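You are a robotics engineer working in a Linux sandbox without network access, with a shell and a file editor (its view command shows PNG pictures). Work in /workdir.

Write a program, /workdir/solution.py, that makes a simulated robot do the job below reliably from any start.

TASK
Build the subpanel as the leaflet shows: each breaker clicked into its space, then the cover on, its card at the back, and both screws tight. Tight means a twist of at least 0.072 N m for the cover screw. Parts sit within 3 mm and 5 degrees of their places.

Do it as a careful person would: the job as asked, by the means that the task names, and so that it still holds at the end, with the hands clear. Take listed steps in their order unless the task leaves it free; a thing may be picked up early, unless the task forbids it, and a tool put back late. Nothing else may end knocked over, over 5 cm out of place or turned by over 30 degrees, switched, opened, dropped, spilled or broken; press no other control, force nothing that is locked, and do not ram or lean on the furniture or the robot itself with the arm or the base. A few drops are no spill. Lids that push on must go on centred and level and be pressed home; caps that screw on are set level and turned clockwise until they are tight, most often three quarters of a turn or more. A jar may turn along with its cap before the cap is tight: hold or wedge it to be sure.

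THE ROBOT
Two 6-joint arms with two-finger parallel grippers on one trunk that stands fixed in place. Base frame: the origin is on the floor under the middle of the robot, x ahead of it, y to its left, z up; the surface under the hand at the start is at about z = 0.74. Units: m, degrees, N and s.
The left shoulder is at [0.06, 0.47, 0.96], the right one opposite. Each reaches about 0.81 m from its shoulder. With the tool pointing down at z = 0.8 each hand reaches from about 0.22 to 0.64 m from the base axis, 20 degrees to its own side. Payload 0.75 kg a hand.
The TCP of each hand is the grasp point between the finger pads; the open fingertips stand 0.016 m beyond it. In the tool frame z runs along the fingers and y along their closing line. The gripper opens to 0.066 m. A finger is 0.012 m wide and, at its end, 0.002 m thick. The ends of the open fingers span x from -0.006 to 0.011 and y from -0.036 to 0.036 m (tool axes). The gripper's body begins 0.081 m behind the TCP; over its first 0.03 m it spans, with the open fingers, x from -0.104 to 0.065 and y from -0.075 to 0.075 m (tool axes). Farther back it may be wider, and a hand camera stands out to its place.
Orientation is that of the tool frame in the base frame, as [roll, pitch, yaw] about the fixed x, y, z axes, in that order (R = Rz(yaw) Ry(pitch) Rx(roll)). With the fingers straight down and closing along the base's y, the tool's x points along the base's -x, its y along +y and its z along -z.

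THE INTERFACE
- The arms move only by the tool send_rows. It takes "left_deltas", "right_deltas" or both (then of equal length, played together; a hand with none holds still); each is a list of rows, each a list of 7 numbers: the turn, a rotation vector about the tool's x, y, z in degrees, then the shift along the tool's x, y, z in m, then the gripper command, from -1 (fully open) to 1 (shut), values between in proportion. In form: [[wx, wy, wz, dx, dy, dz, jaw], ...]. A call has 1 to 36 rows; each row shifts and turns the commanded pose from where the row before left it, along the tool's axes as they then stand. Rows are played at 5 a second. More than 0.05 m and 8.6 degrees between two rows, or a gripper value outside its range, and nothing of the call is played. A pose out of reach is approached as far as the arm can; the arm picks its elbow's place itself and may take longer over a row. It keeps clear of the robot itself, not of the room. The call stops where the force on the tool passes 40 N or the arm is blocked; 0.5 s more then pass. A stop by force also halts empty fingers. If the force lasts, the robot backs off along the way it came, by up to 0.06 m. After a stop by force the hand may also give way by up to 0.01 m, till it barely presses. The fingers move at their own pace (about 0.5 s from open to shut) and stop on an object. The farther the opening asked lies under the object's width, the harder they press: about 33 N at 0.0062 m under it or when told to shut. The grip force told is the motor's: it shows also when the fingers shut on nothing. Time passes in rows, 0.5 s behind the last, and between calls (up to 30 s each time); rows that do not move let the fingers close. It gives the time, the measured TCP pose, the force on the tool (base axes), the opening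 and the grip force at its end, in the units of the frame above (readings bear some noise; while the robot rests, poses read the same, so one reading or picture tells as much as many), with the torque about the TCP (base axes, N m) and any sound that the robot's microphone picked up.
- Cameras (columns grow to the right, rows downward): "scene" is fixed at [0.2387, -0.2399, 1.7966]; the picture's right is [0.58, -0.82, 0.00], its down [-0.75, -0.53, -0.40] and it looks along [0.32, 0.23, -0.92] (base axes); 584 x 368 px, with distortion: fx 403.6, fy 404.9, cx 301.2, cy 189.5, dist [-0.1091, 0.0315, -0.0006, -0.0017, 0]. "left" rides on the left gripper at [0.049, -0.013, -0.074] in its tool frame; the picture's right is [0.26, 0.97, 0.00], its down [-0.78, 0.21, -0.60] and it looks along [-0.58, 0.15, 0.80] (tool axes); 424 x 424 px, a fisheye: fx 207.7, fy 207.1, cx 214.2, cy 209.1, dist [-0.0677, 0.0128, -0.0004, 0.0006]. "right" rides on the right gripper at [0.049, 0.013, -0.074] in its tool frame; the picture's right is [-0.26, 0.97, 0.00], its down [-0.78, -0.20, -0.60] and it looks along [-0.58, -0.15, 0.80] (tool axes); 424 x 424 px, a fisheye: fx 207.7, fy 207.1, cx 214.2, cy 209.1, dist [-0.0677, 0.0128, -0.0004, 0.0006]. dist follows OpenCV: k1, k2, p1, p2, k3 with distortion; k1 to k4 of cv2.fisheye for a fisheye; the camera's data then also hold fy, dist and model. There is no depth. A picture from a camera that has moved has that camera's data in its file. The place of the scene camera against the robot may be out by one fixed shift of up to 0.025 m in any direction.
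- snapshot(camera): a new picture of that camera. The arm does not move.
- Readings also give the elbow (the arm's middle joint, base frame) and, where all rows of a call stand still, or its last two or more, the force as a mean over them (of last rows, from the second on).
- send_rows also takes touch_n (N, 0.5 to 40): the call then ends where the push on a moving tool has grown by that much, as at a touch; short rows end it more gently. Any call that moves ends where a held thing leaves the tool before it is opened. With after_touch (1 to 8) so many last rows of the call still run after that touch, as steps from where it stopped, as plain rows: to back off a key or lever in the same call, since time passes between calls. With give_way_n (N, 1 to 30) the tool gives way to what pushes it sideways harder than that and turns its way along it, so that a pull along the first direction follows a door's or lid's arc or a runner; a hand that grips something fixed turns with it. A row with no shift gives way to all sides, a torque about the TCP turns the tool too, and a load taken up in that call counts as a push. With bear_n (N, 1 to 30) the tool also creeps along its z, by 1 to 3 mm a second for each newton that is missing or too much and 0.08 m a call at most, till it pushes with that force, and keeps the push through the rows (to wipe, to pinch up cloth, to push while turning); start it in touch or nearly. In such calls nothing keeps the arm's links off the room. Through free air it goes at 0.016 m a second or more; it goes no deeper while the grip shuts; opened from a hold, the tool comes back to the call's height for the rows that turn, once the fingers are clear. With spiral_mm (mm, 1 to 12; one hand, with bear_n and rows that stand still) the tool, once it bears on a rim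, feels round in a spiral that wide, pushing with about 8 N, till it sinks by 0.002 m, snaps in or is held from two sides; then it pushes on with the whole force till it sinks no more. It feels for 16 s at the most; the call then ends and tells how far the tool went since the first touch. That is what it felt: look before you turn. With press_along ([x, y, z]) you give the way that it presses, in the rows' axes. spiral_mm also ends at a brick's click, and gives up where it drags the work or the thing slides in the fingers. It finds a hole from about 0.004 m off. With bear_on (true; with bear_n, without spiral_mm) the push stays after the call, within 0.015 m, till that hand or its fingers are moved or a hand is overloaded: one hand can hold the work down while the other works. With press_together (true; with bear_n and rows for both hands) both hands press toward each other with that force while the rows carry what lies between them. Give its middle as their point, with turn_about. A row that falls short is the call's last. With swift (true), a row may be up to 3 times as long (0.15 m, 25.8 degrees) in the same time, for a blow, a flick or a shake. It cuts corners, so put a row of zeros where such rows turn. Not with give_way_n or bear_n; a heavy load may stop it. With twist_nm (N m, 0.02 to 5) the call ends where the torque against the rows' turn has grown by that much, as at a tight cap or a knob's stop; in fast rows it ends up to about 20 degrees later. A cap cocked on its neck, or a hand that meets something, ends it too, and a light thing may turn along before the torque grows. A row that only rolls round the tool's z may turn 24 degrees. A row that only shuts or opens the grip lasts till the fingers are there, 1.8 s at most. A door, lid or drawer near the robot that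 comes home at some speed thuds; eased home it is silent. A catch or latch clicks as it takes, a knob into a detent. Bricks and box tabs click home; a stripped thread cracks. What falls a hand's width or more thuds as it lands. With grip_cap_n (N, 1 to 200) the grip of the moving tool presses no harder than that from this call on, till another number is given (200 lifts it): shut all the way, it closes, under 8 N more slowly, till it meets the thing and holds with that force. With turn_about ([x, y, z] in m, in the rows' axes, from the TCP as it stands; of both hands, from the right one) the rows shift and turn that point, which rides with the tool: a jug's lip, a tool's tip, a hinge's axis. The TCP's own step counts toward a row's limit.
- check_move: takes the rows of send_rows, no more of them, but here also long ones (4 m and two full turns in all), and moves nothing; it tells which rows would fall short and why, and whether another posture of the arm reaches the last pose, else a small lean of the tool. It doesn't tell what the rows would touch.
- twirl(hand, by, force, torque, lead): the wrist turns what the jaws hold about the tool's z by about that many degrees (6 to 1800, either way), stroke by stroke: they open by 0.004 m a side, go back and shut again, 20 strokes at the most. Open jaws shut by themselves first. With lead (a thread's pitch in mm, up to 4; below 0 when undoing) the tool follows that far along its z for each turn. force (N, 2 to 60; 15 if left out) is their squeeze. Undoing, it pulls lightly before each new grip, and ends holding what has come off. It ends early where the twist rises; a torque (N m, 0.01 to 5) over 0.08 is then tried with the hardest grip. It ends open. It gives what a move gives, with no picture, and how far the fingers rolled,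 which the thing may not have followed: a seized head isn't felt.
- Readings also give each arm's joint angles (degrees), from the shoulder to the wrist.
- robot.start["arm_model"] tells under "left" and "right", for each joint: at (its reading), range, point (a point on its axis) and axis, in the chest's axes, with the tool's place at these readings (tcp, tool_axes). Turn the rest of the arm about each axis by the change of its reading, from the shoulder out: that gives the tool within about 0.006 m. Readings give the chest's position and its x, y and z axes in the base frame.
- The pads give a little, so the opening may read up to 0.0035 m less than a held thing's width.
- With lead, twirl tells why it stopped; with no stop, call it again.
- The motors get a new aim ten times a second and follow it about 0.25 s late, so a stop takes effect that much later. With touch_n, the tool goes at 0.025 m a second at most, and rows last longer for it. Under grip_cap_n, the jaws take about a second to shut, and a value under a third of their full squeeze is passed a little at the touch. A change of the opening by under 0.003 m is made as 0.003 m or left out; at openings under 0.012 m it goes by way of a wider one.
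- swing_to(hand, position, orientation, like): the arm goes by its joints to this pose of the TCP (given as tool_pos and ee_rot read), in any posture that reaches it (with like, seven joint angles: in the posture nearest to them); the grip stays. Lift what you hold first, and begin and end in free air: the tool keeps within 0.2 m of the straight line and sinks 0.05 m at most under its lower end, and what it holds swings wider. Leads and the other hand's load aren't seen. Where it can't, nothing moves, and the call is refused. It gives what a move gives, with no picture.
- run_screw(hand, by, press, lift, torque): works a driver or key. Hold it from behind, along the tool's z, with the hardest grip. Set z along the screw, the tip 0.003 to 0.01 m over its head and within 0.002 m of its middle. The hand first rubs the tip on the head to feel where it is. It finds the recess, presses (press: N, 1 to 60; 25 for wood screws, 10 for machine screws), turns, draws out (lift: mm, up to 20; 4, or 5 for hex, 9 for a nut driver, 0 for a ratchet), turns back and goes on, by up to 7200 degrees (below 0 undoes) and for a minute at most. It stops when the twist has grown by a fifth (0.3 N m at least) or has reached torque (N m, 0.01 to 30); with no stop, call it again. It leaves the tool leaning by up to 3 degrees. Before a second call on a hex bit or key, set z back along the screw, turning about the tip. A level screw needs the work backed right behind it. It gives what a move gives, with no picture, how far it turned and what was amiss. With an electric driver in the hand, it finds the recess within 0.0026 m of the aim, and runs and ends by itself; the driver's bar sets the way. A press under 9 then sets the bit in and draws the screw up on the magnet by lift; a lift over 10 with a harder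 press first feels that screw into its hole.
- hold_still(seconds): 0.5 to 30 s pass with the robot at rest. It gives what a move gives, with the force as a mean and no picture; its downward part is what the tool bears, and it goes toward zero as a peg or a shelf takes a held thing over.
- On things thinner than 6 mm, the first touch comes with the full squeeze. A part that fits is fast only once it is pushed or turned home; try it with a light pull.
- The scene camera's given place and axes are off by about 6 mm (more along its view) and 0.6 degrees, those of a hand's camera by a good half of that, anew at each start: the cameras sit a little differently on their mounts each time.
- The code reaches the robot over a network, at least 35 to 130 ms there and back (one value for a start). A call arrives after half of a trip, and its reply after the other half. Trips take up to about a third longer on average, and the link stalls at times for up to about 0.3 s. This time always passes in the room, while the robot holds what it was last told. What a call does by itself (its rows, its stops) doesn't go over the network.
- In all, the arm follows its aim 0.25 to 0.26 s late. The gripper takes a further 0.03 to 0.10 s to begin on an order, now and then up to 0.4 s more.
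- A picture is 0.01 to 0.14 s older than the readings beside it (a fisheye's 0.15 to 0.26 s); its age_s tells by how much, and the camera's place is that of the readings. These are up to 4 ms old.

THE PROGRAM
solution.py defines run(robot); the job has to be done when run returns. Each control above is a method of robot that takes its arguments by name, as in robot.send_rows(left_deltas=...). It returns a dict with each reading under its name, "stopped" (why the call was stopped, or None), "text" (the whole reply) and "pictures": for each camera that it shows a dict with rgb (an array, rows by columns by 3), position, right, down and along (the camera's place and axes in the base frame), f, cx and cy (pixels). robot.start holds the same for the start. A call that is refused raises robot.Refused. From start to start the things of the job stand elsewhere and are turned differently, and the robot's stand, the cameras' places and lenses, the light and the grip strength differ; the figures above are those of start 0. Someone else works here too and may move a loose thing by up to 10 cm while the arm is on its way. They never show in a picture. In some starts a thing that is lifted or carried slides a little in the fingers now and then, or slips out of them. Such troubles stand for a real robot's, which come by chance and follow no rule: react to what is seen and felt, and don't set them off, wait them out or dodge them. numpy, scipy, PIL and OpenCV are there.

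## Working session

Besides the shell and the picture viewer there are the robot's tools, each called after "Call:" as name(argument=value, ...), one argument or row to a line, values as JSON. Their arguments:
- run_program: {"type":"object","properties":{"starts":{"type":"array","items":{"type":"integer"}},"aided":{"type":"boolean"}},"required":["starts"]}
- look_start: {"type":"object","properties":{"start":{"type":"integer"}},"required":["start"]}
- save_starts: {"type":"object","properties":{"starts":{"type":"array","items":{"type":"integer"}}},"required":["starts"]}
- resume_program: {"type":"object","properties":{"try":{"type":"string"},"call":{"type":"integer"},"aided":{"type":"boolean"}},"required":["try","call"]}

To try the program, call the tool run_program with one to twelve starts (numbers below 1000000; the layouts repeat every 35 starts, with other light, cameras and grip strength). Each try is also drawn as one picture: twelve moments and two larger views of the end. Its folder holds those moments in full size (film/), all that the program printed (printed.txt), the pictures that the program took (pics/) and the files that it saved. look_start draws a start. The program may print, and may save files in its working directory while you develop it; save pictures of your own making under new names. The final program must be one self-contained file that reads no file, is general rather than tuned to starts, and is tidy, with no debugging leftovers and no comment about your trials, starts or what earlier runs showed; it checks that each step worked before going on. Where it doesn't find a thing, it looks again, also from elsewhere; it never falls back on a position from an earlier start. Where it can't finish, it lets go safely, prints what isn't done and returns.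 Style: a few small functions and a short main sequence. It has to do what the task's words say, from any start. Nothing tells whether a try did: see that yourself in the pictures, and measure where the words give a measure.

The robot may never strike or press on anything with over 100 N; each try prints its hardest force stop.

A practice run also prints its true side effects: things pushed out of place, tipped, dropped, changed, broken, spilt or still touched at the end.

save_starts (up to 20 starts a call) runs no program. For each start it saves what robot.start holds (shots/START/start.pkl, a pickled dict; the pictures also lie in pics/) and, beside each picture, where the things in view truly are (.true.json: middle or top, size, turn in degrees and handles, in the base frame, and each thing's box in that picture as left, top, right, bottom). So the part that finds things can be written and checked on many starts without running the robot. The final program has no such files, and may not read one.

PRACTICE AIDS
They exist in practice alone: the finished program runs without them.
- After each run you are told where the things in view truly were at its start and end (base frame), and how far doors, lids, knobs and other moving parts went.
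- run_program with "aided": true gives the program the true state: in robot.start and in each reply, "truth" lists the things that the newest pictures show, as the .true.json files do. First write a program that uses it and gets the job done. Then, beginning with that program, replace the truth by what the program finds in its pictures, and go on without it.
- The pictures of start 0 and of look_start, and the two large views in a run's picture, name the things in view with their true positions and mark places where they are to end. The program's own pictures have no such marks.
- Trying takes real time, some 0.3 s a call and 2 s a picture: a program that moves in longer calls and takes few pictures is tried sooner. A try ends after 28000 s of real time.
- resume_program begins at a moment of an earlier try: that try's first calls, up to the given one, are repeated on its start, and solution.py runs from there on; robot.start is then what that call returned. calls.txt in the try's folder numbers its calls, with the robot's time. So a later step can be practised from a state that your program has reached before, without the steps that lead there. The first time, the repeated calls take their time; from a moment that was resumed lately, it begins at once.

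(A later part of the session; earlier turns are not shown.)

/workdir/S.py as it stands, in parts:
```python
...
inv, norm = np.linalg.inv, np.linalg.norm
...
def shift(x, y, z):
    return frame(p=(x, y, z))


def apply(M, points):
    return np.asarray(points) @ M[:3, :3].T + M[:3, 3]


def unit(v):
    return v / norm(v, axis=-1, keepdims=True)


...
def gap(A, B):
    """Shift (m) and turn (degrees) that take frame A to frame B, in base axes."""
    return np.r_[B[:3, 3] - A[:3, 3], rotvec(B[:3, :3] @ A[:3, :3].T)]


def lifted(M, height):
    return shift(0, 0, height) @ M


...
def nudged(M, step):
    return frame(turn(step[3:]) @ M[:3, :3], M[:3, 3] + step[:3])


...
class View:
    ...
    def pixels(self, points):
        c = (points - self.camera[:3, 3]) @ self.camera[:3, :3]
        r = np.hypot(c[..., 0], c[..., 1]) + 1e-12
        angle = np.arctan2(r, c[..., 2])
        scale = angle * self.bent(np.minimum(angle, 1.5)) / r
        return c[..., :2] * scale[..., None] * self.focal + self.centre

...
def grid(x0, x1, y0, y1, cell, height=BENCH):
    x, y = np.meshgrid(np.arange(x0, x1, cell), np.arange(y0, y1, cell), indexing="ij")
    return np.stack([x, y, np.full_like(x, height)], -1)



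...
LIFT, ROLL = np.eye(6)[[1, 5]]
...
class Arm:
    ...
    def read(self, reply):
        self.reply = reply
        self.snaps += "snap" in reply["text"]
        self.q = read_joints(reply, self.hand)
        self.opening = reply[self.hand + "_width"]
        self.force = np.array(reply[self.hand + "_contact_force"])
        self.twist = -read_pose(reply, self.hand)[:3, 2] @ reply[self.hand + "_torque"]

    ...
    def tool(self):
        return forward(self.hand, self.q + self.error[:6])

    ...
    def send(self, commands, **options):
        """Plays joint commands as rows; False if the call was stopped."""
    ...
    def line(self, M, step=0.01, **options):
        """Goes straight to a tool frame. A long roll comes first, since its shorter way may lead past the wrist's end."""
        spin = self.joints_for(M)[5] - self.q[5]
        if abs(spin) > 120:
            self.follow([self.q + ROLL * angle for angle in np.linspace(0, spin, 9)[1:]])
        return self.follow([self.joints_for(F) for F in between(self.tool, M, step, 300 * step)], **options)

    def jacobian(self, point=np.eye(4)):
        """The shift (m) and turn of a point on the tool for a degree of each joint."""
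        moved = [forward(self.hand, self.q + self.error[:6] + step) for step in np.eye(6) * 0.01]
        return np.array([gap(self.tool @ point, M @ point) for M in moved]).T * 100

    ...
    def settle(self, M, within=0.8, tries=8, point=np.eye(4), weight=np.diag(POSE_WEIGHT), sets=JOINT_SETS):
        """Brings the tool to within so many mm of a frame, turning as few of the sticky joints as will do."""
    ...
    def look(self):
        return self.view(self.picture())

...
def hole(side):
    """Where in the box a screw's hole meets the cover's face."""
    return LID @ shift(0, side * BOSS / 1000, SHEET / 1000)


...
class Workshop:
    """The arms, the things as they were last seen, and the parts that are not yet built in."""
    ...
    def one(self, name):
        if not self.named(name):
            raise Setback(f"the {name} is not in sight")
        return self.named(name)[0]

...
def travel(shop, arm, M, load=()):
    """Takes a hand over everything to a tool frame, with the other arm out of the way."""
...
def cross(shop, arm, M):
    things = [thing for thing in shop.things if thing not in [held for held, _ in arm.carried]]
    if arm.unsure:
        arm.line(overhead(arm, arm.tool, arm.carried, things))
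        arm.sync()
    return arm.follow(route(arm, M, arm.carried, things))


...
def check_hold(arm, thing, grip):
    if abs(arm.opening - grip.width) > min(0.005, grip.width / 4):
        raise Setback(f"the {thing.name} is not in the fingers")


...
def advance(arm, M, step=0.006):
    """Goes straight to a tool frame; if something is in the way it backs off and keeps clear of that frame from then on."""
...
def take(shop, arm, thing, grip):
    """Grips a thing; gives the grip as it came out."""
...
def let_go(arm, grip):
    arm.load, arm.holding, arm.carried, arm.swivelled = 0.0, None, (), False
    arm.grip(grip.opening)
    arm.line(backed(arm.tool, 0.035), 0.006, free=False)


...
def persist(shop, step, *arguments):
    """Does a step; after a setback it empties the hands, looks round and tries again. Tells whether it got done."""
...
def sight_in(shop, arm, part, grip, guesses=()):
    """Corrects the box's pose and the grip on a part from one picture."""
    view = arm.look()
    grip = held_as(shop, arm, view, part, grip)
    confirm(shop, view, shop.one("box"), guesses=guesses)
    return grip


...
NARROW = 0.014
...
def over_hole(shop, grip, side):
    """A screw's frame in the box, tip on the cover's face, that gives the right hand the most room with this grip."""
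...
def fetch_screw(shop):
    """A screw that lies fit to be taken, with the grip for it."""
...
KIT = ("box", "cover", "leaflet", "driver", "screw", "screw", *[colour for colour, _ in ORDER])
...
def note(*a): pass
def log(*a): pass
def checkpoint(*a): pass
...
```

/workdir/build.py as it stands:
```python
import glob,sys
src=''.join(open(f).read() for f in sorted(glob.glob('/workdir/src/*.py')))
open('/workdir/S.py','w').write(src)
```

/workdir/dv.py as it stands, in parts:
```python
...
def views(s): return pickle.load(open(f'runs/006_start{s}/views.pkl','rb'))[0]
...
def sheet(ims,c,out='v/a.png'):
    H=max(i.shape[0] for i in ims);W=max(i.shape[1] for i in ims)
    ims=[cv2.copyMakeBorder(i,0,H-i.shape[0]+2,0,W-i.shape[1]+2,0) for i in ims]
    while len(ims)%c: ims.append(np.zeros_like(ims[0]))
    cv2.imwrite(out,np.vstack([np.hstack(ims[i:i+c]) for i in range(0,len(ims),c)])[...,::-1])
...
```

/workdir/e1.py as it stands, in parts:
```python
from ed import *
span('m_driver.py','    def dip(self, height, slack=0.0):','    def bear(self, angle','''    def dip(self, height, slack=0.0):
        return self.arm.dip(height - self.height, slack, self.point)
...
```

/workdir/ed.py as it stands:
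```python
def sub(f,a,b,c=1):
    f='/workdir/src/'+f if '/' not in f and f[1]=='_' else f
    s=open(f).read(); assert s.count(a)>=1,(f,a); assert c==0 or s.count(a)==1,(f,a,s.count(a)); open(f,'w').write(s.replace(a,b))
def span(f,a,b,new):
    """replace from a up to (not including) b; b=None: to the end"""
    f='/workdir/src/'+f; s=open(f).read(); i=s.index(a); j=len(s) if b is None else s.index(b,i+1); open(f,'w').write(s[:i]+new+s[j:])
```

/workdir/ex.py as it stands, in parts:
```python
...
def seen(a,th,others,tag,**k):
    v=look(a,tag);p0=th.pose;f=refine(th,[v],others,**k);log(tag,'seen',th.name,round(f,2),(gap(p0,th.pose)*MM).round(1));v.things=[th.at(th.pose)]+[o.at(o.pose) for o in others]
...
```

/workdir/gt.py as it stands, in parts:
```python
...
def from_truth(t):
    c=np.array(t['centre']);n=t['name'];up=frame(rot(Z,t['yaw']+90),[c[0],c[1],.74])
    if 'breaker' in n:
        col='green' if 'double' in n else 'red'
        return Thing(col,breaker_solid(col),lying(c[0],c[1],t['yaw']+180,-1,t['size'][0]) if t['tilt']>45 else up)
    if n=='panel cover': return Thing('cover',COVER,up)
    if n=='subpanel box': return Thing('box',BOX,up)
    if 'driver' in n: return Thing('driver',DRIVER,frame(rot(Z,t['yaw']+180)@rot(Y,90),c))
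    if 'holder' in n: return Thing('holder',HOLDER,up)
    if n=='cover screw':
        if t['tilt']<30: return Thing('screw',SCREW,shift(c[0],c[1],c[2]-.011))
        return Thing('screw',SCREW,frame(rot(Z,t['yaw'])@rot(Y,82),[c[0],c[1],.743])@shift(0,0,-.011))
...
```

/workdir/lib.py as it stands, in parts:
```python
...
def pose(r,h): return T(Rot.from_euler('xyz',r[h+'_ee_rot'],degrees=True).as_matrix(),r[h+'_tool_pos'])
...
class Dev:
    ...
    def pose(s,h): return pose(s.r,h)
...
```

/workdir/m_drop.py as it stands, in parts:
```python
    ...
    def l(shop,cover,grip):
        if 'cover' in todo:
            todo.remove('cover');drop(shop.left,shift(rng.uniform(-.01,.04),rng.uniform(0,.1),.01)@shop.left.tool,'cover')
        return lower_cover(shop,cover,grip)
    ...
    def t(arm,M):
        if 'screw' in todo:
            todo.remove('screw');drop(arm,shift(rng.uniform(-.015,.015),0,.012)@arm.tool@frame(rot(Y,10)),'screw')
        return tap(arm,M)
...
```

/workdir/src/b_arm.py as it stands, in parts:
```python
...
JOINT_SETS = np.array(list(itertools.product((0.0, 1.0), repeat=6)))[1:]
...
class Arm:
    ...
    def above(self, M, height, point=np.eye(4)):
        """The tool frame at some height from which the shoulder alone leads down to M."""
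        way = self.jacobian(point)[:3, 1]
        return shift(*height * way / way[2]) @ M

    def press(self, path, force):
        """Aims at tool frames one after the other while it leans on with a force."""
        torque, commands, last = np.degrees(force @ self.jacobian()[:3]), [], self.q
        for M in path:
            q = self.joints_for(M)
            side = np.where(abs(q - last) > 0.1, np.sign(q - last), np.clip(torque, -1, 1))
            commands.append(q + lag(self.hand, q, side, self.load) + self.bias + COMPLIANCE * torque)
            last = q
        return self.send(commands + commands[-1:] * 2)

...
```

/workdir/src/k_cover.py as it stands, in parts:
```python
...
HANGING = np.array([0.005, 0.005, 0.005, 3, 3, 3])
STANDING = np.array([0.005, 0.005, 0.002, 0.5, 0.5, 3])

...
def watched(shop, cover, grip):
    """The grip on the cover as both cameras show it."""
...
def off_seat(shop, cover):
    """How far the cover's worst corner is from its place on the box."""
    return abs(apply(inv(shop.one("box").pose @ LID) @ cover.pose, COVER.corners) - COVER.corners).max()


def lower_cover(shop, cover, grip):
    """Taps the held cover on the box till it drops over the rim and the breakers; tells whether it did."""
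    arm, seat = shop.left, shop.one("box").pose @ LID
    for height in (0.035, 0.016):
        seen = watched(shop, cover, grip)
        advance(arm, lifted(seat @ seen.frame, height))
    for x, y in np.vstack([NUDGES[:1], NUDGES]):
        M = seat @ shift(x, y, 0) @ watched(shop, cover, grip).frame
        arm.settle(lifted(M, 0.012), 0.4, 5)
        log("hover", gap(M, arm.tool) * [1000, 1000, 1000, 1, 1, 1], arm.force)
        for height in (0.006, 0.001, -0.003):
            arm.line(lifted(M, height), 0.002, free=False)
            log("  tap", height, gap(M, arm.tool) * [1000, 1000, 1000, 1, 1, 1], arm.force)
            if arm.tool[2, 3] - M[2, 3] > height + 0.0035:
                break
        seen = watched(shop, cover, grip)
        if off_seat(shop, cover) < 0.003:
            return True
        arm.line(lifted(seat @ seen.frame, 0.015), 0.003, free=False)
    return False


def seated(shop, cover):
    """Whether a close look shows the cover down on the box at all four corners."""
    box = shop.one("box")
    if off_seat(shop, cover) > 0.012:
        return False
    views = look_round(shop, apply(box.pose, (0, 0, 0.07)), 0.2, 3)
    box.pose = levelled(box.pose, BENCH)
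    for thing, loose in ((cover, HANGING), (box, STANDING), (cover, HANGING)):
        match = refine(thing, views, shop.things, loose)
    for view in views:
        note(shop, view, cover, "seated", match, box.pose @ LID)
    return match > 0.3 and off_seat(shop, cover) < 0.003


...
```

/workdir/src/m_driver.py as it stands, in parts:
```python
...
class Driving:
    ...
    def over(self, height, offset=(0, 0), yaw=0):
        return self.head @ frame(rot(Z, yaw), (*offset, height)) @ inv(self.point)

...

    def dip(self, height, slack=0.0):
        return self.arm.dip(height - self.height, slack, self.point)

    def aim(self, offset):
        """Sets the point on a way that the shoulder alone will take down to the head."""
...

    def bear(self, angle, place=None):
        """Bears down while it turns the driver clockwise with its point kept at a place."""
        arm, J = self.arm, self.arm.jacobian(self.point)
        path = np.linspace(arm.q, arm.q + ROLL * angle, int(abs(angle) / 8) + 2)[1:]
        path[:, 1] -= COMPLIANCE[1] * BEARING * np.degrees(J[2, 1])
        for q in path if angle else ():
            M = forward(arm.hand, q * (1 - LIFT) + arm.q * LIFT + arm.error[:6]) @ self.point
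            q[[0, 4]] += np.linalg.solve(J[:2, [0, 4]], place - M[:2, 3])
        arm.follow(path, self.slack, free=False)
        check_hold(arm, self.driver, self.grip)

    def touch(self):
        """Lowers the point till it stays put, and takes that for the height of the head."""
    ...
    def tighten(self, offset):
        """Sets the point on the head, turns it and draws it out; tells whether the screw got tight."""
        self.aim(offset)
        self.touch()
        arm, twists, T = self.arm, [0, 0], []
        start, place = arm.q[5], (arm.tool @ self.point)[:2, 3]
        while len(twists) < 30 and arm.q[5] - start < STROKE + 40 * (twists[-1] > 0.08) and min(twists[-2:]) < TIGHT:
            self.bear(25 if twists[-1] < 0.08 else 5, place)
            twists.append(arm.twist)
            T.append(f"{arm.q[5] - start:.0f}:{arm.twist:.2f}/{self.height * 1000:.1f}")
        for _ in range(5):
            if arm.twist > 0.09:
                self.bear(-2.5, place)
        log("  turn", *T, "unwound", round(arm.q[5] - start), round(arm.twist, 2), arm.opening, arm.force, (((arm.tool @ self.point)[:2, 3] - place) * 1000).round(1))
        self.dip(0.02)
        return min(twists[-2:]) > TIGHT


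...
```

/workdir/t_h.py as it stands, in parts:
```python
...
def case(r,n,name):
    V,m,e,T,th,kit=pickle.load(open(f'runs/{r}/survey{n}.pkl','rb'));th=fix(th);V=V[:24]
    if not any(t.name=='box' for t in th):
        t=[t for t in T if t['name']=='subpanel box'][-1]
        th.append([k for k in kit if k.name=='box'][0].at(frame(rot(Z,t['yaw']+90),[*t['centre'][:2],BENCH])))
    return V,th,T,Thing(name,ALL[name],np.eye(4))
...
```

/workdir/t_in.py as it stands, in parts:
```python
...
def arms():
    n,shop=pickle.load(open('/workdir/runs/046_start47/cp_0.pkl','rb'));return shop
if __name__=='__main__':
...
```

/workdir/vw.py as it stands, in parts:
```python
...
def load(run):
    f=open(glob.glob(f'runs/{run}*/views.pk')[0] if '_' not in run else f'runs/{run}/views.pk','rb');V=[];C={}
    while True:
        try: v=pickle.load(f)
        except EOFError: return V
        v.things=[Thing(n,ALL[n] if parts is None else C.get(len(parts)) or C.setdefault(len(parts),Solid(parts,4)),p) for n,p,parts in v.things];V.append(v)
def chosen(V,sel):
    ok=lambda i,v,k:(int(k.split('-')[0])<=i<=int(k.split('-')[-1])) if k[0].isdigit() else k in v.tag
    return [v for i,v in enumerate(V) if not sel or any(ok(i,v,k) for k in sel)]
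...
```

```bash
cd /workdir; cat vw.py; cat dev.py | head -120; cat m_res.py
```

```text
"""vw.py RUN cols half scale sel...   (sel: view numbers, a-b ranges or words; half 0 = whole picture)"""
from dv import *
import sys,glob
ALL={**SOLIDS,'screw':SCREW,'holder':HOLDER,'stand':STAND}
def load(run):
    f=open(glob.glob(f'runs/{run}*/views.pk')[0] if '_' not in run else f'runs/{run}/views.pk','rb');V=[];C={}
    while True:
        try: v=pickle.load(f)
        except EOFError: return V
        v.things=[Thing(n,ALL[n] if parts is None else C.get(len(parts)) or C.setdefault(len(parts),Solid(parts,4)),p) for n,p,parts in v.things];V.append(v)
def chosen(V,sel):
    ok=lambda i,v,k:(int(k.split('-')[0])<=i<=int(k.split('-')[-1])) if k[0].isdigit() else k in v.tag
    return [v for i,v in enumerate(V) if not sel or any(ok(i,v,k) for k in sel)]
def show(v,half,sc):
    th=v.things
    if half: im=overlay(v,th[:1],half,sc,.7,th[1:],th[0].middle if th[0].solid.radius<.12 else apply(v.tool,[.003,0,.04]))
    else:
        im=cv2.resize((255*(v.rgb/255.)**.8).astype(np.uint8),None,fx=sc,fy=sc)
        for u in v.pixels(outline(th[0],v,th[1:])[0]): cv2.circle(im,tuple(np.round((u+.5)*sc-.5).astype(int).tolist()),0,(0,255,0),-1)
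    cv2.putText(im,v.tag,(3,14),0,.45,(255,255,0));return im
if __name__=='__main__':
    sheet([show(v,int(sys.argv[3]),eval(sys.argv[4])) for v in chosen(load(sys.argv[1]),sys.argv[5:])],int(sys.argv[2]))
"""dev harness: logging, checkpoints, resume"""
import S,pickle,os,time,traceback,copy
from S import *
np.set_printoptions(precision=4,suppress=True,linewidth=200)
MM=np.array([1000,1000,1000,1,1,1])
class Counting:
    def __init__(s,r): s._r=r;s.n=0;s.start=r.start;s.Refused=r.Refused;s.t=0;s.truth=[];s.seen={}
    def __getattr__(s,k):
        f=getattr(s._r,k)
        def g(**a):
            s.n+=1
            if s.n>CAP: raise RuntimeError("call cap")
            r=f(**a);s.t=r.get('t',s.t)
            pickle.dump((s.n,k,a,{x:y for x,y in r.items() if x not in('pictures','truth')},[(x.hand,x.command) for x in ARMS]),TR);TR.flush()
            if k=='snapshot': s.truth=r.get('truth',[]);s.seen.update({(t['name'],tuple(t['centre'])):t for t in s.truth})
            elif r.get('stopped') or 'heard' in r['text'] or 'out of reach' in r['text']:
                log('   !!',k,r.get('stopped') or '',*[l[:150] for l in r['text'].split('\n') if 'heard' in l or 'out of reach' in l])
            return r
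        return g
CAP=2300;ARMS=[];TR=None;R=None;LOG=None;VS=None;NV=0
def log(*a): print(f'[{R.n} {R.t:.0f}s]',*a,file=LOG,flush=True)
def g1(A,B): return (gap(A,B)*MM).round(1)
def note(shop,view,thing,tag,value='',before=None,pose=None):
    global NV
    pose=thing.pose if pose is None and thing is not None else pose;ex=[]
    if view is not None:
        v=copy.copy(view);v.__dict__.pop('tones',0);v.__dict__.pop('clear',0)
        v.tag=f'{NV} {tag} {thing.name if thing else ""}';v.things=([thing.at(thing.pose)] if thing else [])+[o.at(o.pose) for o in shop.things if o is not thing];v.truth=R.truth
        v.things=[(t.name,t.pose,None if t.solid in S.SOLIDS.values() or t.name in('screw','holder','stand') else t.solid.parts) for t in v.things]
        pickle.dump(v,VS);VS.flush();ex.append(f'v{NV}');NV+=1
        if thing is not None and R.truth:
            t=min(R.truth,key=lambda t:norm(t['centre']-thing.middle));ex.append(f"truth {t['name']} {((t['centre']-thing.middle)*1e3).round(1)} tilt {t['tilt']}")
    log(tag,thing.name if thing else '',np.round(value,4) if not isinstance(value,str) else value,'' if before is None else g1(before,pose),*ex)
NS=0
def keep(views,shop):
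    global NS
    W=[copy.copy(v) for v in views]
    for v in W: v.__dict__.pop('tones',0);v.__dict__.pop('clear',0)
    pickle.dump((W,{a.hand:a.mount for a in shop.arms},{a.hand:a.error for a in shop.arms},list(R.seen.values()),shop.things,shop.kit),open(f'survey{NS}.pkl','wb'));NS+=1;R.seen={}
    ARMS[:]=shop.arms
def checkpoint(shop,tag):
    for a in shop.arms: a.robot=None
    pickle.dump((R.n,shop),open(f'cp_{tag}.pkl','wb'));log('CHECKPOINT',tag)
    for a in shop.arms: a.robot=R
def restore(path):
    n,shop=pickle.load(open(f'/workdir/runs/{path}.pkl','rb'))
    for a in shop.arms: a.robot=R
    for t in shop.things+shop.kit:
        for s in list(S.SOLIDS.values())+[S.SCREW,S.HOLDER,S.STAND]:
            if len(s.parts)==len(t.solid.parts) and [p for p,_ in s.parts]==[p for p,_ in t.solid.parts]: t.solid=s
    ARMS[:]=shop.arms
    if 'screws' not in shop.__dict__: shop.screws={s:'entered' if s in shop.entered else 'loose' for s in (-1,1)}
    for a in shop.arms: a.read(a.reply);a.__dict__.setdefault('carried',());a.__dict__.setdefault('swivelled',False)
    return shop
def begin(robot):
    global R,LOG,VS,TR
    TR=open('trace.pk','wb')
    R=Counting(robot);LOG=open('log.txt','w');VS=open('views.pk','wb');S.note=note;S.checkpoint=checkpoint;S.log=log;S.keep=keep
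    return R
def guarded(f):
    def run(robot):
        try: f(begin(robot))
        except Exception as e: log(traceback.format_exc());print('EXC',repr(e)[:200])
        print('calls',R.n,'t',round(R.t),'cpu',round(time.process_time()))
    return run
import S,dev,os
from dev import *
@guarded
def run(robot):
    shop=restore('046_start54/cp_7')
    tap=S.tap_in;todo=[0,1]
    def t(arm,M):
        if todo and todo.pop(0):
            arm.grip(.02);arm.line(lifted(arm.tool,.02));arm.grip(0);log('FORCED DROP screw');raise Setback('forced')
        return tap(arm,M)
    def t2(arm,M):
        if todo and todo.pop(0):
            arm.line(shift(.006,0,0)@arm.tool);arm.grip(.02);arm.line(lifted(arm.tool,.02));arm.grip(0);log('FORCED DROP screw');raise Setback('forced')
        return tap(arm,M)
    S.tap_in=t2
    print(persist(shop,screw_cover))
    for a in shop.arms: park(shop,a)
```

```bash
cd /workdir; cat > t_f.py <<'E'
from vw import *
import os
for r in ['046_start41','046_start55','046_start35','046_start47','048_start73','048_start79','048_start83','048_start85','048_start87','048_start88','048_start70','048_start84']:
    f=open(f'runs/{r}/views.pk','rb');last=None;seen=[]
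    while True:
        try: v=pickle.load(f)
        except EOFError: break
        T={t['name']:t for t in v.truth}
        if 'panel cover' in T and 'subpanel box' in T and abs(T['panel cover']['centre'][2]-.821)<.002:
            c,b=T['panel cover'],T['subpanel box']
            d=(np.round(np.subtract(c['centre'],b['centre'])*1000,1).tolist(),round(c['turn']-b['turn'],1) if 'turn' in c else None)
            if d not in seen: seen.append(d)
    print(r,seen[:5])
print(c,b)
E
export OMP_NUM_THREADS=1; python3 t_f.py
```

```text
046_start41 [([1.0, 0.0, 45.0], None), ([1.0, 0.0, 44.0], None), ([1.0, -1.0, 44.0], None)]
046_start55 [([0.0, 1.0, 45.0], None), ([0.0, 1.0, 44.0], None), ([1.0, 0.0, 44.0], None), ([1.0, 1.0, 44.0], None)]
046_start35 [([0.0, -1.0, 44.0], None), ([0.0, 0.0, 44.0], None), ([1.0, 0.0, 44.0], None), ([1.0, -1.0, 44.0], None)]
046_start47 [([1.0, 0.0, 45.0], None), ([1.0, 0.0, 44.0], None), ([1.0, -1.0, 44.0], None)]
048_start73 [([1.0, -1.0, 45.0], None), ([0.0, -1.0, 44.0], None), ([1.0, 1.0, 44.0], None), ([1.0, 0.0, 44.0], None), ([0.0, 0.0, 44.0], None)]
048_start79 [([1.0, 0.0, 45.0], None), ([1.0, 0.0, 44.0], None), ([0.0, 0.0, 44.0], None), ([1.0, 1.0, 44.0], None), ([0.0, 1.0, 44.0], None)]
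048_start83 [([1.0, -1.0, 45.0], None), ([1.0, -1.0, 44.0], None), ([1.0, 0.0, 44.0], None), ([0.0, 1.0, 44.0], None), ([-1.0, 1.0, 44.0], None)]
048_start85 [([1.0, 0.0, 45.0], None), ([0.0, -1.0, 44.0], None), ([-1.0, -1.0, 45.0], None), ([-1.0, -1.0, 44.0], None), ([0.0, 1.0, 44.0], None)]
048_start87 [([0.0, -1.0, 45.0], None), ([0.0, -1.0, 44.0], None), ([1.0, 0.0, 44.0], None), ([1.0, 1.0, 44.0], None)]
048_start88 [([1.0, -1.0, 44.0], None), ([1.0, 0.0, 44.0], None), ([1.0, 1.0, 44.0], None), ([-1.0, 1.0, 44.0], None)]
048_start70 [([-1.0, -1.0, 45.0], None), ([-1.0, -1.0, 44.0], None), ([0.0, 0.0, 44.0], None)]
048_start84 [([1.0, 0.0, 45.0], None), ([1.0, -1.0, 44.0], None), ([1.0, 1.0, 44.0], None), ([0.0, 1.0, 44.0], None)]
{'name': 'panel cover', 'centre': [0.325, -0.166, 0.821], 'size': [0.278, 0.168, 0.033], 'yaw': -93.0, 'tilt': 0, 'foot_top_z': [0.805, 0.838]} {'name': 'subpanel box', 'centre': [0.324, -0.167, 0.777], 'size': [0.27, 0.16, 0.074], 'yaw': -93.0, 'tilt': 0, 'foot_top_z': [0.74, 0.814]}
```

```bash
cd /workdir; cat > t_f.py <<'E'
from vw import *
ims=[]
for r,ns in (('048_start85',['177-179','174-176']),('048_start87',['172-174','218-220'])):
    V=load(r)
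    for n in ns:
      for v in chosen(V,[n]):
        box=[t for t in v.things if t.name=='box'][0]
        side=min((1,-1),key=lambda s:norm((box.pose@hole(s))[:3,3]-v.things[0].middle))
        H=box.pose@hole(side)
        P=apply(H,grid(-.008,.008,-.008,.008,.00006,0).reshape(-1,3));m=int(round(len(P)**.5))
        u=v.pixels(P).astype(np.float32).reshape(m,m,2)
        im=cv2.remap(v.rgb,u[...,0],u[...,1],cv2.INTER_CUBIC)
        cv2.circle(im,(m//2,m//2),50,(0,255,0),1)
        d=unit(apply(inv(H),v.camera[:3,3]))
        cv2.putText(im,v.tag[:4]+str(d.round(2)),(3,14),0,.45,(255,255,0));ims.append(im)
sheet(ims,6)
E
export OMP_NUM_THREADS=1; rm -f v/a.png; python3 t_f.py
```

```text
(no output)
```

View /workdir/v/a.png

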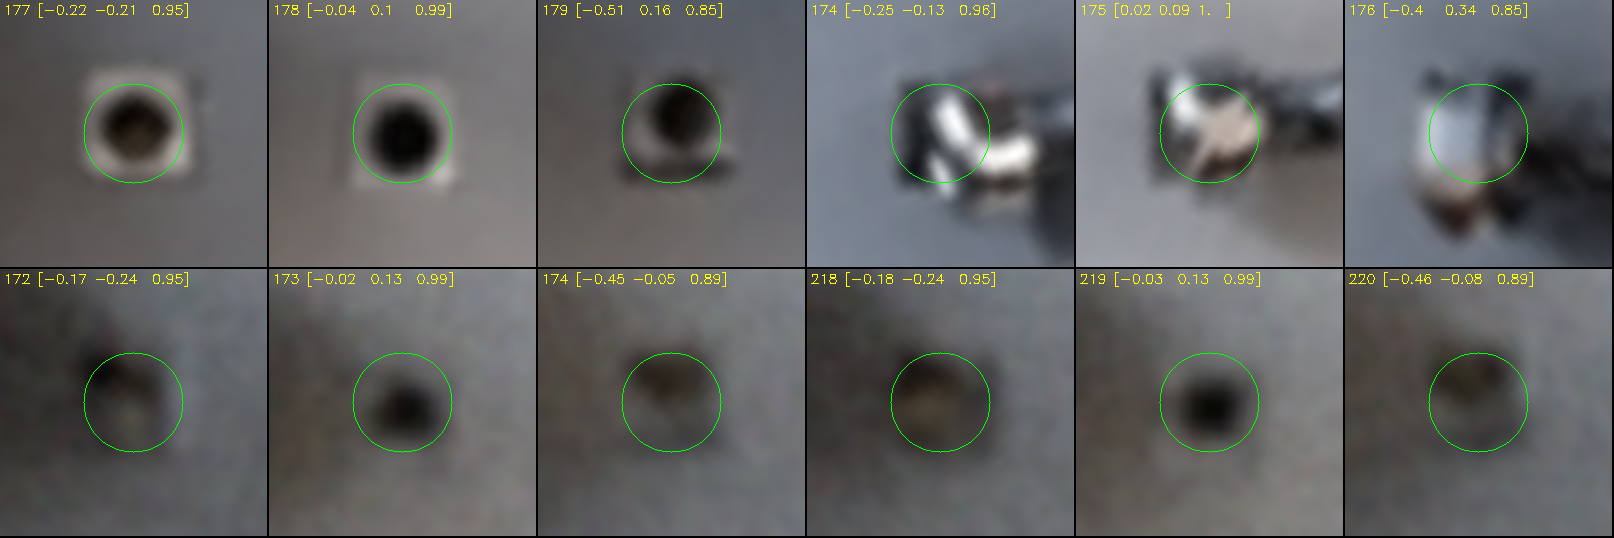

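```bash
cd /workdir; grep -h facing runs/048_*/log.txt | cut -d' ' -f3- | cut -c1-140; cat ed.py; cat bundle.py; sed -n 1,110p src/a_geom.py
```

```text
facing (-0.002, np.float64(-10.725319261094533), 205) [30.9182 35.1825 92.7693  4.9843 96.5516  9.2196]
facing (-0.002, np.float64(22.910606320148645), 155) [41.3304 47.6512 68.2278 38.7589 85.6596 59.5119]
facing (-0.002, np.float64(-17.559172582701727), 280) [35.1488 34.4054 93.2342 -0.2595 95.092   2.2827]
facing (-0.002, np.float64(23.69187630150168), 310) [ 71.5852  53.7996  55.8842 -33.3133  97.0311 -47.5539]
facing (-0.002, np.float64(-11.834469264744513), 205) [30.934  35.2984 91.9681  5.0179 95.8589  5.1376]
facing (-0.002, np.float64(-16.434236402686242), 215) [33.9836 35.6095 91.1485  0.4575 96.8163 -0.4494]
facing (-0.002, np.float64(-12.157996769189143), 205) [30.765  34.9118 92.7103  5.0317 95.4943  4.7649]
facing (np.float64(-0.0012262266232734714), np.float64(-3.7176441909261158), 170) [ 21.819   30.9366 101.2444  17.6806  85.9499  21.2389]
facing (-0.002, np.float64(-15.665706575579062), 205) [32.7786 34.9171 93.2109  2.361  94.2278  5.1023]
facing (-0.002, np.float64(17.870370555159894), 155) [42.9876 47.4697 68.6837 35.8907 83.1853 56.2581]
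facing (-0.002, np.float64(-16.49788149623325), 220) [35.3701 35.2036 91.4863 -1.2505 95.6365 -0.2937]
facing (-0.002, np.float64(23.855113804779577), 160) [41.6332 49.7662 63.5289 38.2674 88.0764 57.5064]
facing (-0.002, np.float64(-18.282865704362642), 220) [36.1255 35.6502 91.2949 -0.2858 94.1036  1.764 ]
facing (np.float64(-0.0019489500671171084), np.float64(-11.615236548294728), 205) [30.926  34.5151 93.4658  7.0947 92.2684  9.8307]
facing (-0.002, np.float64(23.18617857499912), 315) [ 73.1042  53.4426  56.1659 -35.271   92.8427 -50.799 ]
facing (-0.002, np.float64(-13.073245966287281), 200) [30.815  34.9046 93.4232  5.0018 93.0138 10.436 ]
facing (-0.002, np.float64(-15.352752981237813), 205) [32.4308 34.7445 93.8294  3.0226 92.9732  8.5076]
facing (-0.002, np.float64(-12.644599785561667), 200) [30.6902 34.5225 94.0121  5.6142 92.6665 10.9352]
facing (-0.002, np.float64(-15.359141472015402), 215) [33.7549 35.8464 90.6634  0.6972 97.8182 -1.033 ]
facing (-0.002, np.float64(-16.090333595910675), 215) [33.7441 35.6908 91.2948  0.6432 96.8745 -1.3117]
facing (-0.002, np.float64(-12.166620977146923), 205) [30.6203 35.3264 92.0882  4.8108 95.8848  4.1644]
facing (-0.002, np.float64(-8.836259409586138), 205) [29.6762 34.3591 93.5983  8.4891 95.032   5.8745]
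def sub(f,a,b,c=1):
    f='/workdir/src/'+f if '/' not in f and f[1]=='_' else f
    s=open(f).read(); assert s.count(a)>=1,(f,a); assert c==0 or s.count(a)==1,(f,a,s.count(a)); open(f,'w').write(s.replace(a,b))
def span(f,a,b,new):
    """replace from a up to (not including) b; b=None: to the end"""
    f='/workdir/src/'+f; s=open(f).read(); i=s.index(a); j=len(s) if b is None else s.index(b,i+1); open(f,'w').write(s[:i]+new+s[j:])
"""bundle.py MAIN.py : self-contained solution.py with the dev harness"""
import sys,os
os.system('python3 /workdir/build.py')
out='import sys,types\n'
for n in ('S','dev'):
    out+=f"_m=sys.modules['{n}']=types.ModuleType('{n}');exec(compile({open(f'/workdir/{n}.py').read()!r},'/workdir/{n}.py','exec'),_m.__dict__)\n"
open('/workdir/solution.py','w').write(out+open(sys.argv[1]).read())
import collections
import contextlib
import copy
import functools
import itertools

import cv2
import numpy as np
from scipy.spatial import ConvexHull
from scipy.spatial.transform import Rotation

inv, norm = np.linalg.inv, np.linalg.norm
X, Y, Z = np.eye(3)
BENCH = 0.74
HANDS = ("left", "right")


# ---------------------------------------------------------------- frames

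def rot(axis, degrees):
    x, y, z = axis
    c, s = np.cos(np.radians(degrees)), np.sin(np.radians(degrees))
    cross = np.array([[0, -z, y], [z, 0, -x], [-y, x, 0]])
    return np.eye(3) + s * cross + (1 - c) * cross @ cross


def turn(vector):
    """The rotation for a rotation vector in degrees."""
    angle = norm(vector)
    return rot(np.asarray(vector) / angle, angle) if angle > 1e-9 else np.eye(3)


def rotvec(R):
    return Rotation.from_matrix(R[:3, :3]).as_rotvec(degrees=True)


def frame(R=np.eye(3), p=(0, 0, 0)):
    M = np.eye(4)
    M[:3, :3], M[:3, 3] = R, p
    return M


def shift(x, y, z):
    return frame(p=(x, y, z))


def apply(M, points):
    return np.asarray(points) @ M[:3, :3].T + M[:3, 3]


def unit(v):
    return v / norm(v, axis=-1, keepdims=True)


def wrap(degrees):
    return (degrees + 180) % 360 - 180


def heading(v):
    return np.degrees(np.arctan2(v[1], v[0]))


def gap(A, B):
    """Shift (m) and turn (degrees) that take frame A to frame B, in base axes."""
    return np.r_[B[:3, 3] - A[:3, 3], rotvec(B[:3, :3] @ A[:3, :3].T)]


def lifted(M, height):
    return shift(0, 0, height) @ M


def levelled(M, height):
    return frame(rot(Z, heading(M[:3, 0])), [*M[:2, 3], height])


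def nudged(M, step):
    return frame(turn(step[3:]) @ M[:3, :3], M[:3, 3] + step[:3])


# ---------------------------------------------------------------- arm kinematics

SHOULDER = {"left": np.array([0.06, 0.47, 0.96]), "right": np.array([0.06, -0.47, 0.96])}
UPPER, FORE, WRIST = np.array([0.0595, 0, 0.3]), 0.3, 0.1997
DOWN = np.diag([-1.0, 1.0, -1.0])


def links(hand, q):
    """Elbow, wrist and tool frame for six joint angles."""
    R = rot(Z, q[0]) @ rot(Y, q[1])
    elbow = SHOULDER[hand] + R @ UPPER
    R = R @ rot(Y, q[2])
    wrist = elbow + FORE * R[:, 2]
    R = R @ rot(Z, q[3]) @ rot(Y, q[4]) @ rot(Z, q[5])
    return elbow, wrist, frame(R, wrist + WRIST * R[:, 2])


def forward(hand, q):
    return links(hand, q)[2]


def stretch(hand, M):
    return norm(M[:3, 3] - WRIST * M[:3, 2] - SHOULDER[hand])


def inverse(hand, M):
    """Joint angles for a tool frame, elbow up and wrist bent downward."""
    w = M[:3, 3] - WRIST * M[:3, 2] - SHOULDER[hand]
    upper, offset = norm(UPPER), np.arctan2(UPPER[0], UPPER[2])
    bend = np.arccos(np.clip((w @ w - upper ** 2 - FORE ** 2) / (2 * upper * FORE), -1, 1))
    lift = np.arctan2(norm(w[:2]), w[2]) - np.arctan2(FORE * np.sin(bend), upper + FORE * np.cos(bend))
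```

```bash
cd /workdir
cat > m_tap.py <<'E'
import S,dev,os
from dev import *
def feel_in(arm, M, point, over, amp):
    onward = unit(M[:3, 2] * [1, 1, 0]);across=np.cross(Z,onward)
    steps = np.linalg.pinv(arm.jacobian(point)[:3] * [0, 1, 0, 1, 1, 0])
    wave = np.outer(amp * np.sin(np.radians(range(30, 361, 30))), ROLL)
    ahead, last, T = -0.0018, 1, []
    for k in range(36):
        at = gap(M @ point, arm.tool @ point)[:3]
        T.append('%.1f,%.1f,%.1f'%(1000*at@onward,1000*at@across,1000*at[2]))
        if at[2] < -0.0085 or ahead > 0.004 or k > 8 and at[2] > 0.003:
            break
        if at[2] > 0.003 or k==0:
            origin = arm.command - steps @ at
        stalled, last = at[2] > last - 0.0006 and at[2] <= 0.003, at[2]
        ahead += 0.0004 * stalled
        goal = origin + steps @ (ahead * onward + (at[2] - (0.002 if at[2]>.003 else over)) * Z)
        T[-1]+='*'*int(stalled)
        arm.send(np.linspace(arm.command, goal, 13)[1:] + wave if stalled else [goal] * 3)
    log('  feel',*T,arm.force)
    return at[2] < -0.0085
def trials(shop,side):
    rng=np.random.default_rng()
    arm, box, (screw, planned) = shop.right, shop.one("box"), fetch_screw(shop)
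    grip = take(shop, arm, screw, planned)
    check_hold(arm, screw, planned)
    place = over_hole(shop, grip, side) @ grip.frame
    travel(shop, arm, lifted(box.pose @ place, 0.02), [(screw, grip)])
    point=inv(grip.frame)
    for k in range(9):
        sight_in(shop, arm, screw, grip)
        onward = unit((box.pose @ place)[:3, 2] * [1, 1, 0]);across=np.cross(Z,onward)
        off=rng.normal(size=2)*.0006*(k>0);tilt=rng.choice([0,4]);over=rng.choice([.0015,.0025])
        advance(arm, shift(*-.0018*onward)@lifted(box.pose @ place, 0.011), 0.004)
        sight_in(shop, arm, screw, grip)
        tip=box.pose@place@point
        M=shift(*off[0]*onward+off[1]*across)@nudged(tip,np.r_[0,0,0,tilt*across])@inv(point)
        arm.settle(shift(*-.0018*onward)@lifted(M,.01),1,3,point)
        n=dev.R.n;ok=feel_in(arm,M,point,over,5)
        v=arm.look();t=[t for t in dev.R.truth if t['name']=='cover screw' and t['centre'][2]>.8 and norm(t['centre']-tip[:3,3])<.03]
        log('TRIAL',side,k,ok,'off',(off*1000).round(1),'tilt',tilt,'over',over,'calls',dev.R.n-n,'true tilt',[x['tilt'] for x in t],arm.opening)
        note(shop,v,screw.at(arm.tool@point),'trial')
        if k>=6 and ok or t and t[0]['tilt']>25: break
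        arm.line(lifted(arm.tool, M[2, 3] + 0.014 - arm.tool[2, 3]), 0.002, free=False)
    let_go(arm, grip._replace(opening=NARROW + 0.002))
    note(shop, arm.look(), screw.at(box.pose @ hole(side) @ shift(0, 0, -0.011)), "entered")
    shop.things.remove(screw);shop.kit.remove(next(part for part in shop.kit if part.name == "screw"));shop.screws[side]='down'
@guarded
def run(robot):
    dev.CAP=900;S.TRIES=2
    shop=Workshop(robot,KIT)
    if persist(shop,put_cover_on) and persist(shop,push_box):
        checkpoint(shop,'pushed')
        for side in (-1,1): persist(shop,trials,side)
E
python3 bundle.py m_tap.py; python3 - <<'E'
import pickle,glob
# which layouts have both screws near the right arm (cheap)?
for f in sorted(glob.glob('/workdir/runs/04[68]_*/log.txt')):
    L=open(f).read().split('\n')
    print(f.split('/')[3], [l.split()[0][1:] for l in L if 'CHECKPOINT' in l and ('7' in l.split()[-1] or 'in' in l.split()[-1])], sum('taken screw' in l for l in L))
E
```

```text
046_start35 ['1084', '1109', '1465'] 6
046_start36 [] 0
046_start39 [] 0
046_start41 ['1230', '1256', '1408'] 3
046_start42 ['1708', '1743', '1897'] 4
046_start43 [] 0
046_start46 ['1226', '1289', '1338'] 4
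046_start47 ['586', '612', '665'] 3
046_start53 ['745', '793'] 1
046_start54 ['538', '563', '618'] 5
046_start55 ['708', '738', '805'] 4
046_start64 ['754', '781', '845'] 3
048_start70 ['1079', '1245', '1442'] 3
048_start72 [] 0
048_start73 ['747', '969', '1128'] 3
048_start75 [] 0
048_start79 ['1241'] 7
048_start80 ['726', '1090'] 3
048_start83 ['770', '1110', '1291'] 6
048_start84 ['697', '1221', '1457'] 7
048_start85 ['865'] 5
048_start86 [] 0
048_start87 ['803', '1520'] 3
048_start88 ['581', '799'] 1
```

```bash
cd /workdir; cat > t_f.py <<'E'
from ed import *
sub('b_arm.py','''    def press(self, path, force):''','''    def aim(self, M, heights, point, weight):
        """Comes down by these heights on a way that the shoulder alone will take on to M; gives that joint's slack."""
        for _ in range(3):
            self.line(self.above(M, heights[0], point), 0.006)
            slack, way = 0.0, self.jacobian(point)[:, 1]
            for height in heights[1:]:
                slack = self.dip(height + gap(self.tool @ point, M @ point)[2], slack, point)
            aside = np.diag(weight) @ (np.eye(6) - np.outer(way / way[2], np.eye(6)[2]))
            self.settle(M, 0.6, 8, point, aside, JOINT_SETS[JOINT_SETS[:, 1] == 0])
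            log("aimed", (aside @ gap(M @ point, self.tool @ point)).round(1), round(1000 * gap(M @ point, self.tool @ point)[2], 1), slack[1].round(2))
            if norm(aside[:2] @ gap(M @ point, self.tool @ point)) < 1.1:
                break
        return slack

    def press(self, path, force):''')
span('m_driver.py','    def dip(self, height, slack=0.0):','    def bear(','')
sub('m_driver.py','''        self.aim(offset)
        self.touch()
        arm, twists, T = self.arm, [0, 0], []
''','''        arm, twists, T = self.arm, [0, 0], []
        self.slack = arm.aim(self.over(0, offset, self.yaw), (0.028, 0.018, 0.008 if self.touched else 0.012), self.point, UPRIGHT)
        self.touch()
''')
sub('m_driver.py','self.dip(0.02)','arm.dip(0.02 - self.height, point=self.point)')
sub('m_driver.py','AIMS =','UPRIGHT = (1000, 1000, 0, 0.3, 0.3, 0.1)\nAIMS =')
span('k_cover.py','def lower_cover(','def seated(','''def lower_cover(shop, cover, grip):
    """Taps the held cover on the box till it drops over the rim and the breakers; tells whether it did."""
    arm, seat = shop.left, shop.one("box").pose @ LID
    advance(arm, lifted(seat @ watched(shop, cover, grip).frame, 0.032))
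    for x, y in np.vstack([NUDGES[:1], NUDGES]):
        point = inv(watched(shop, cover, grip).frame)
        M = arm.above(seat @ shift(x, y, 0.009) @ inv(point), -0.006, point)
        slack = arm.aim(M, (0.026, 0.018, 0.012), point, LEVEL)
        for height in (0.004, 0, -0.004):
            arm.dip(height + gap(arm.tool @ point, M @ point)[2], slack, point)
            log("  tap", height, gap(seat, arm.tool @ point) * [1000, 1000, 1000, 1, 1, 1], arm.force)
            if gap(M @ point, arm.tool @ point)[2] > height + 0.0035:
                break
        watched(shop, cover, grip)
        if off_seat(shop, cover) < 0.0045:
            return True
        arm.dip(0.016, point=point)
    return False


''')
sub('k_cover.py','STANDING =','LEVEL = (1000, 1000, 0, 0.8, 0.8, 1.5)\nSTANDING =')
E
python3 t_f.py; python3 bundle.py m_tap.py; python3 -c "import S"
```

```text
(no output)
```

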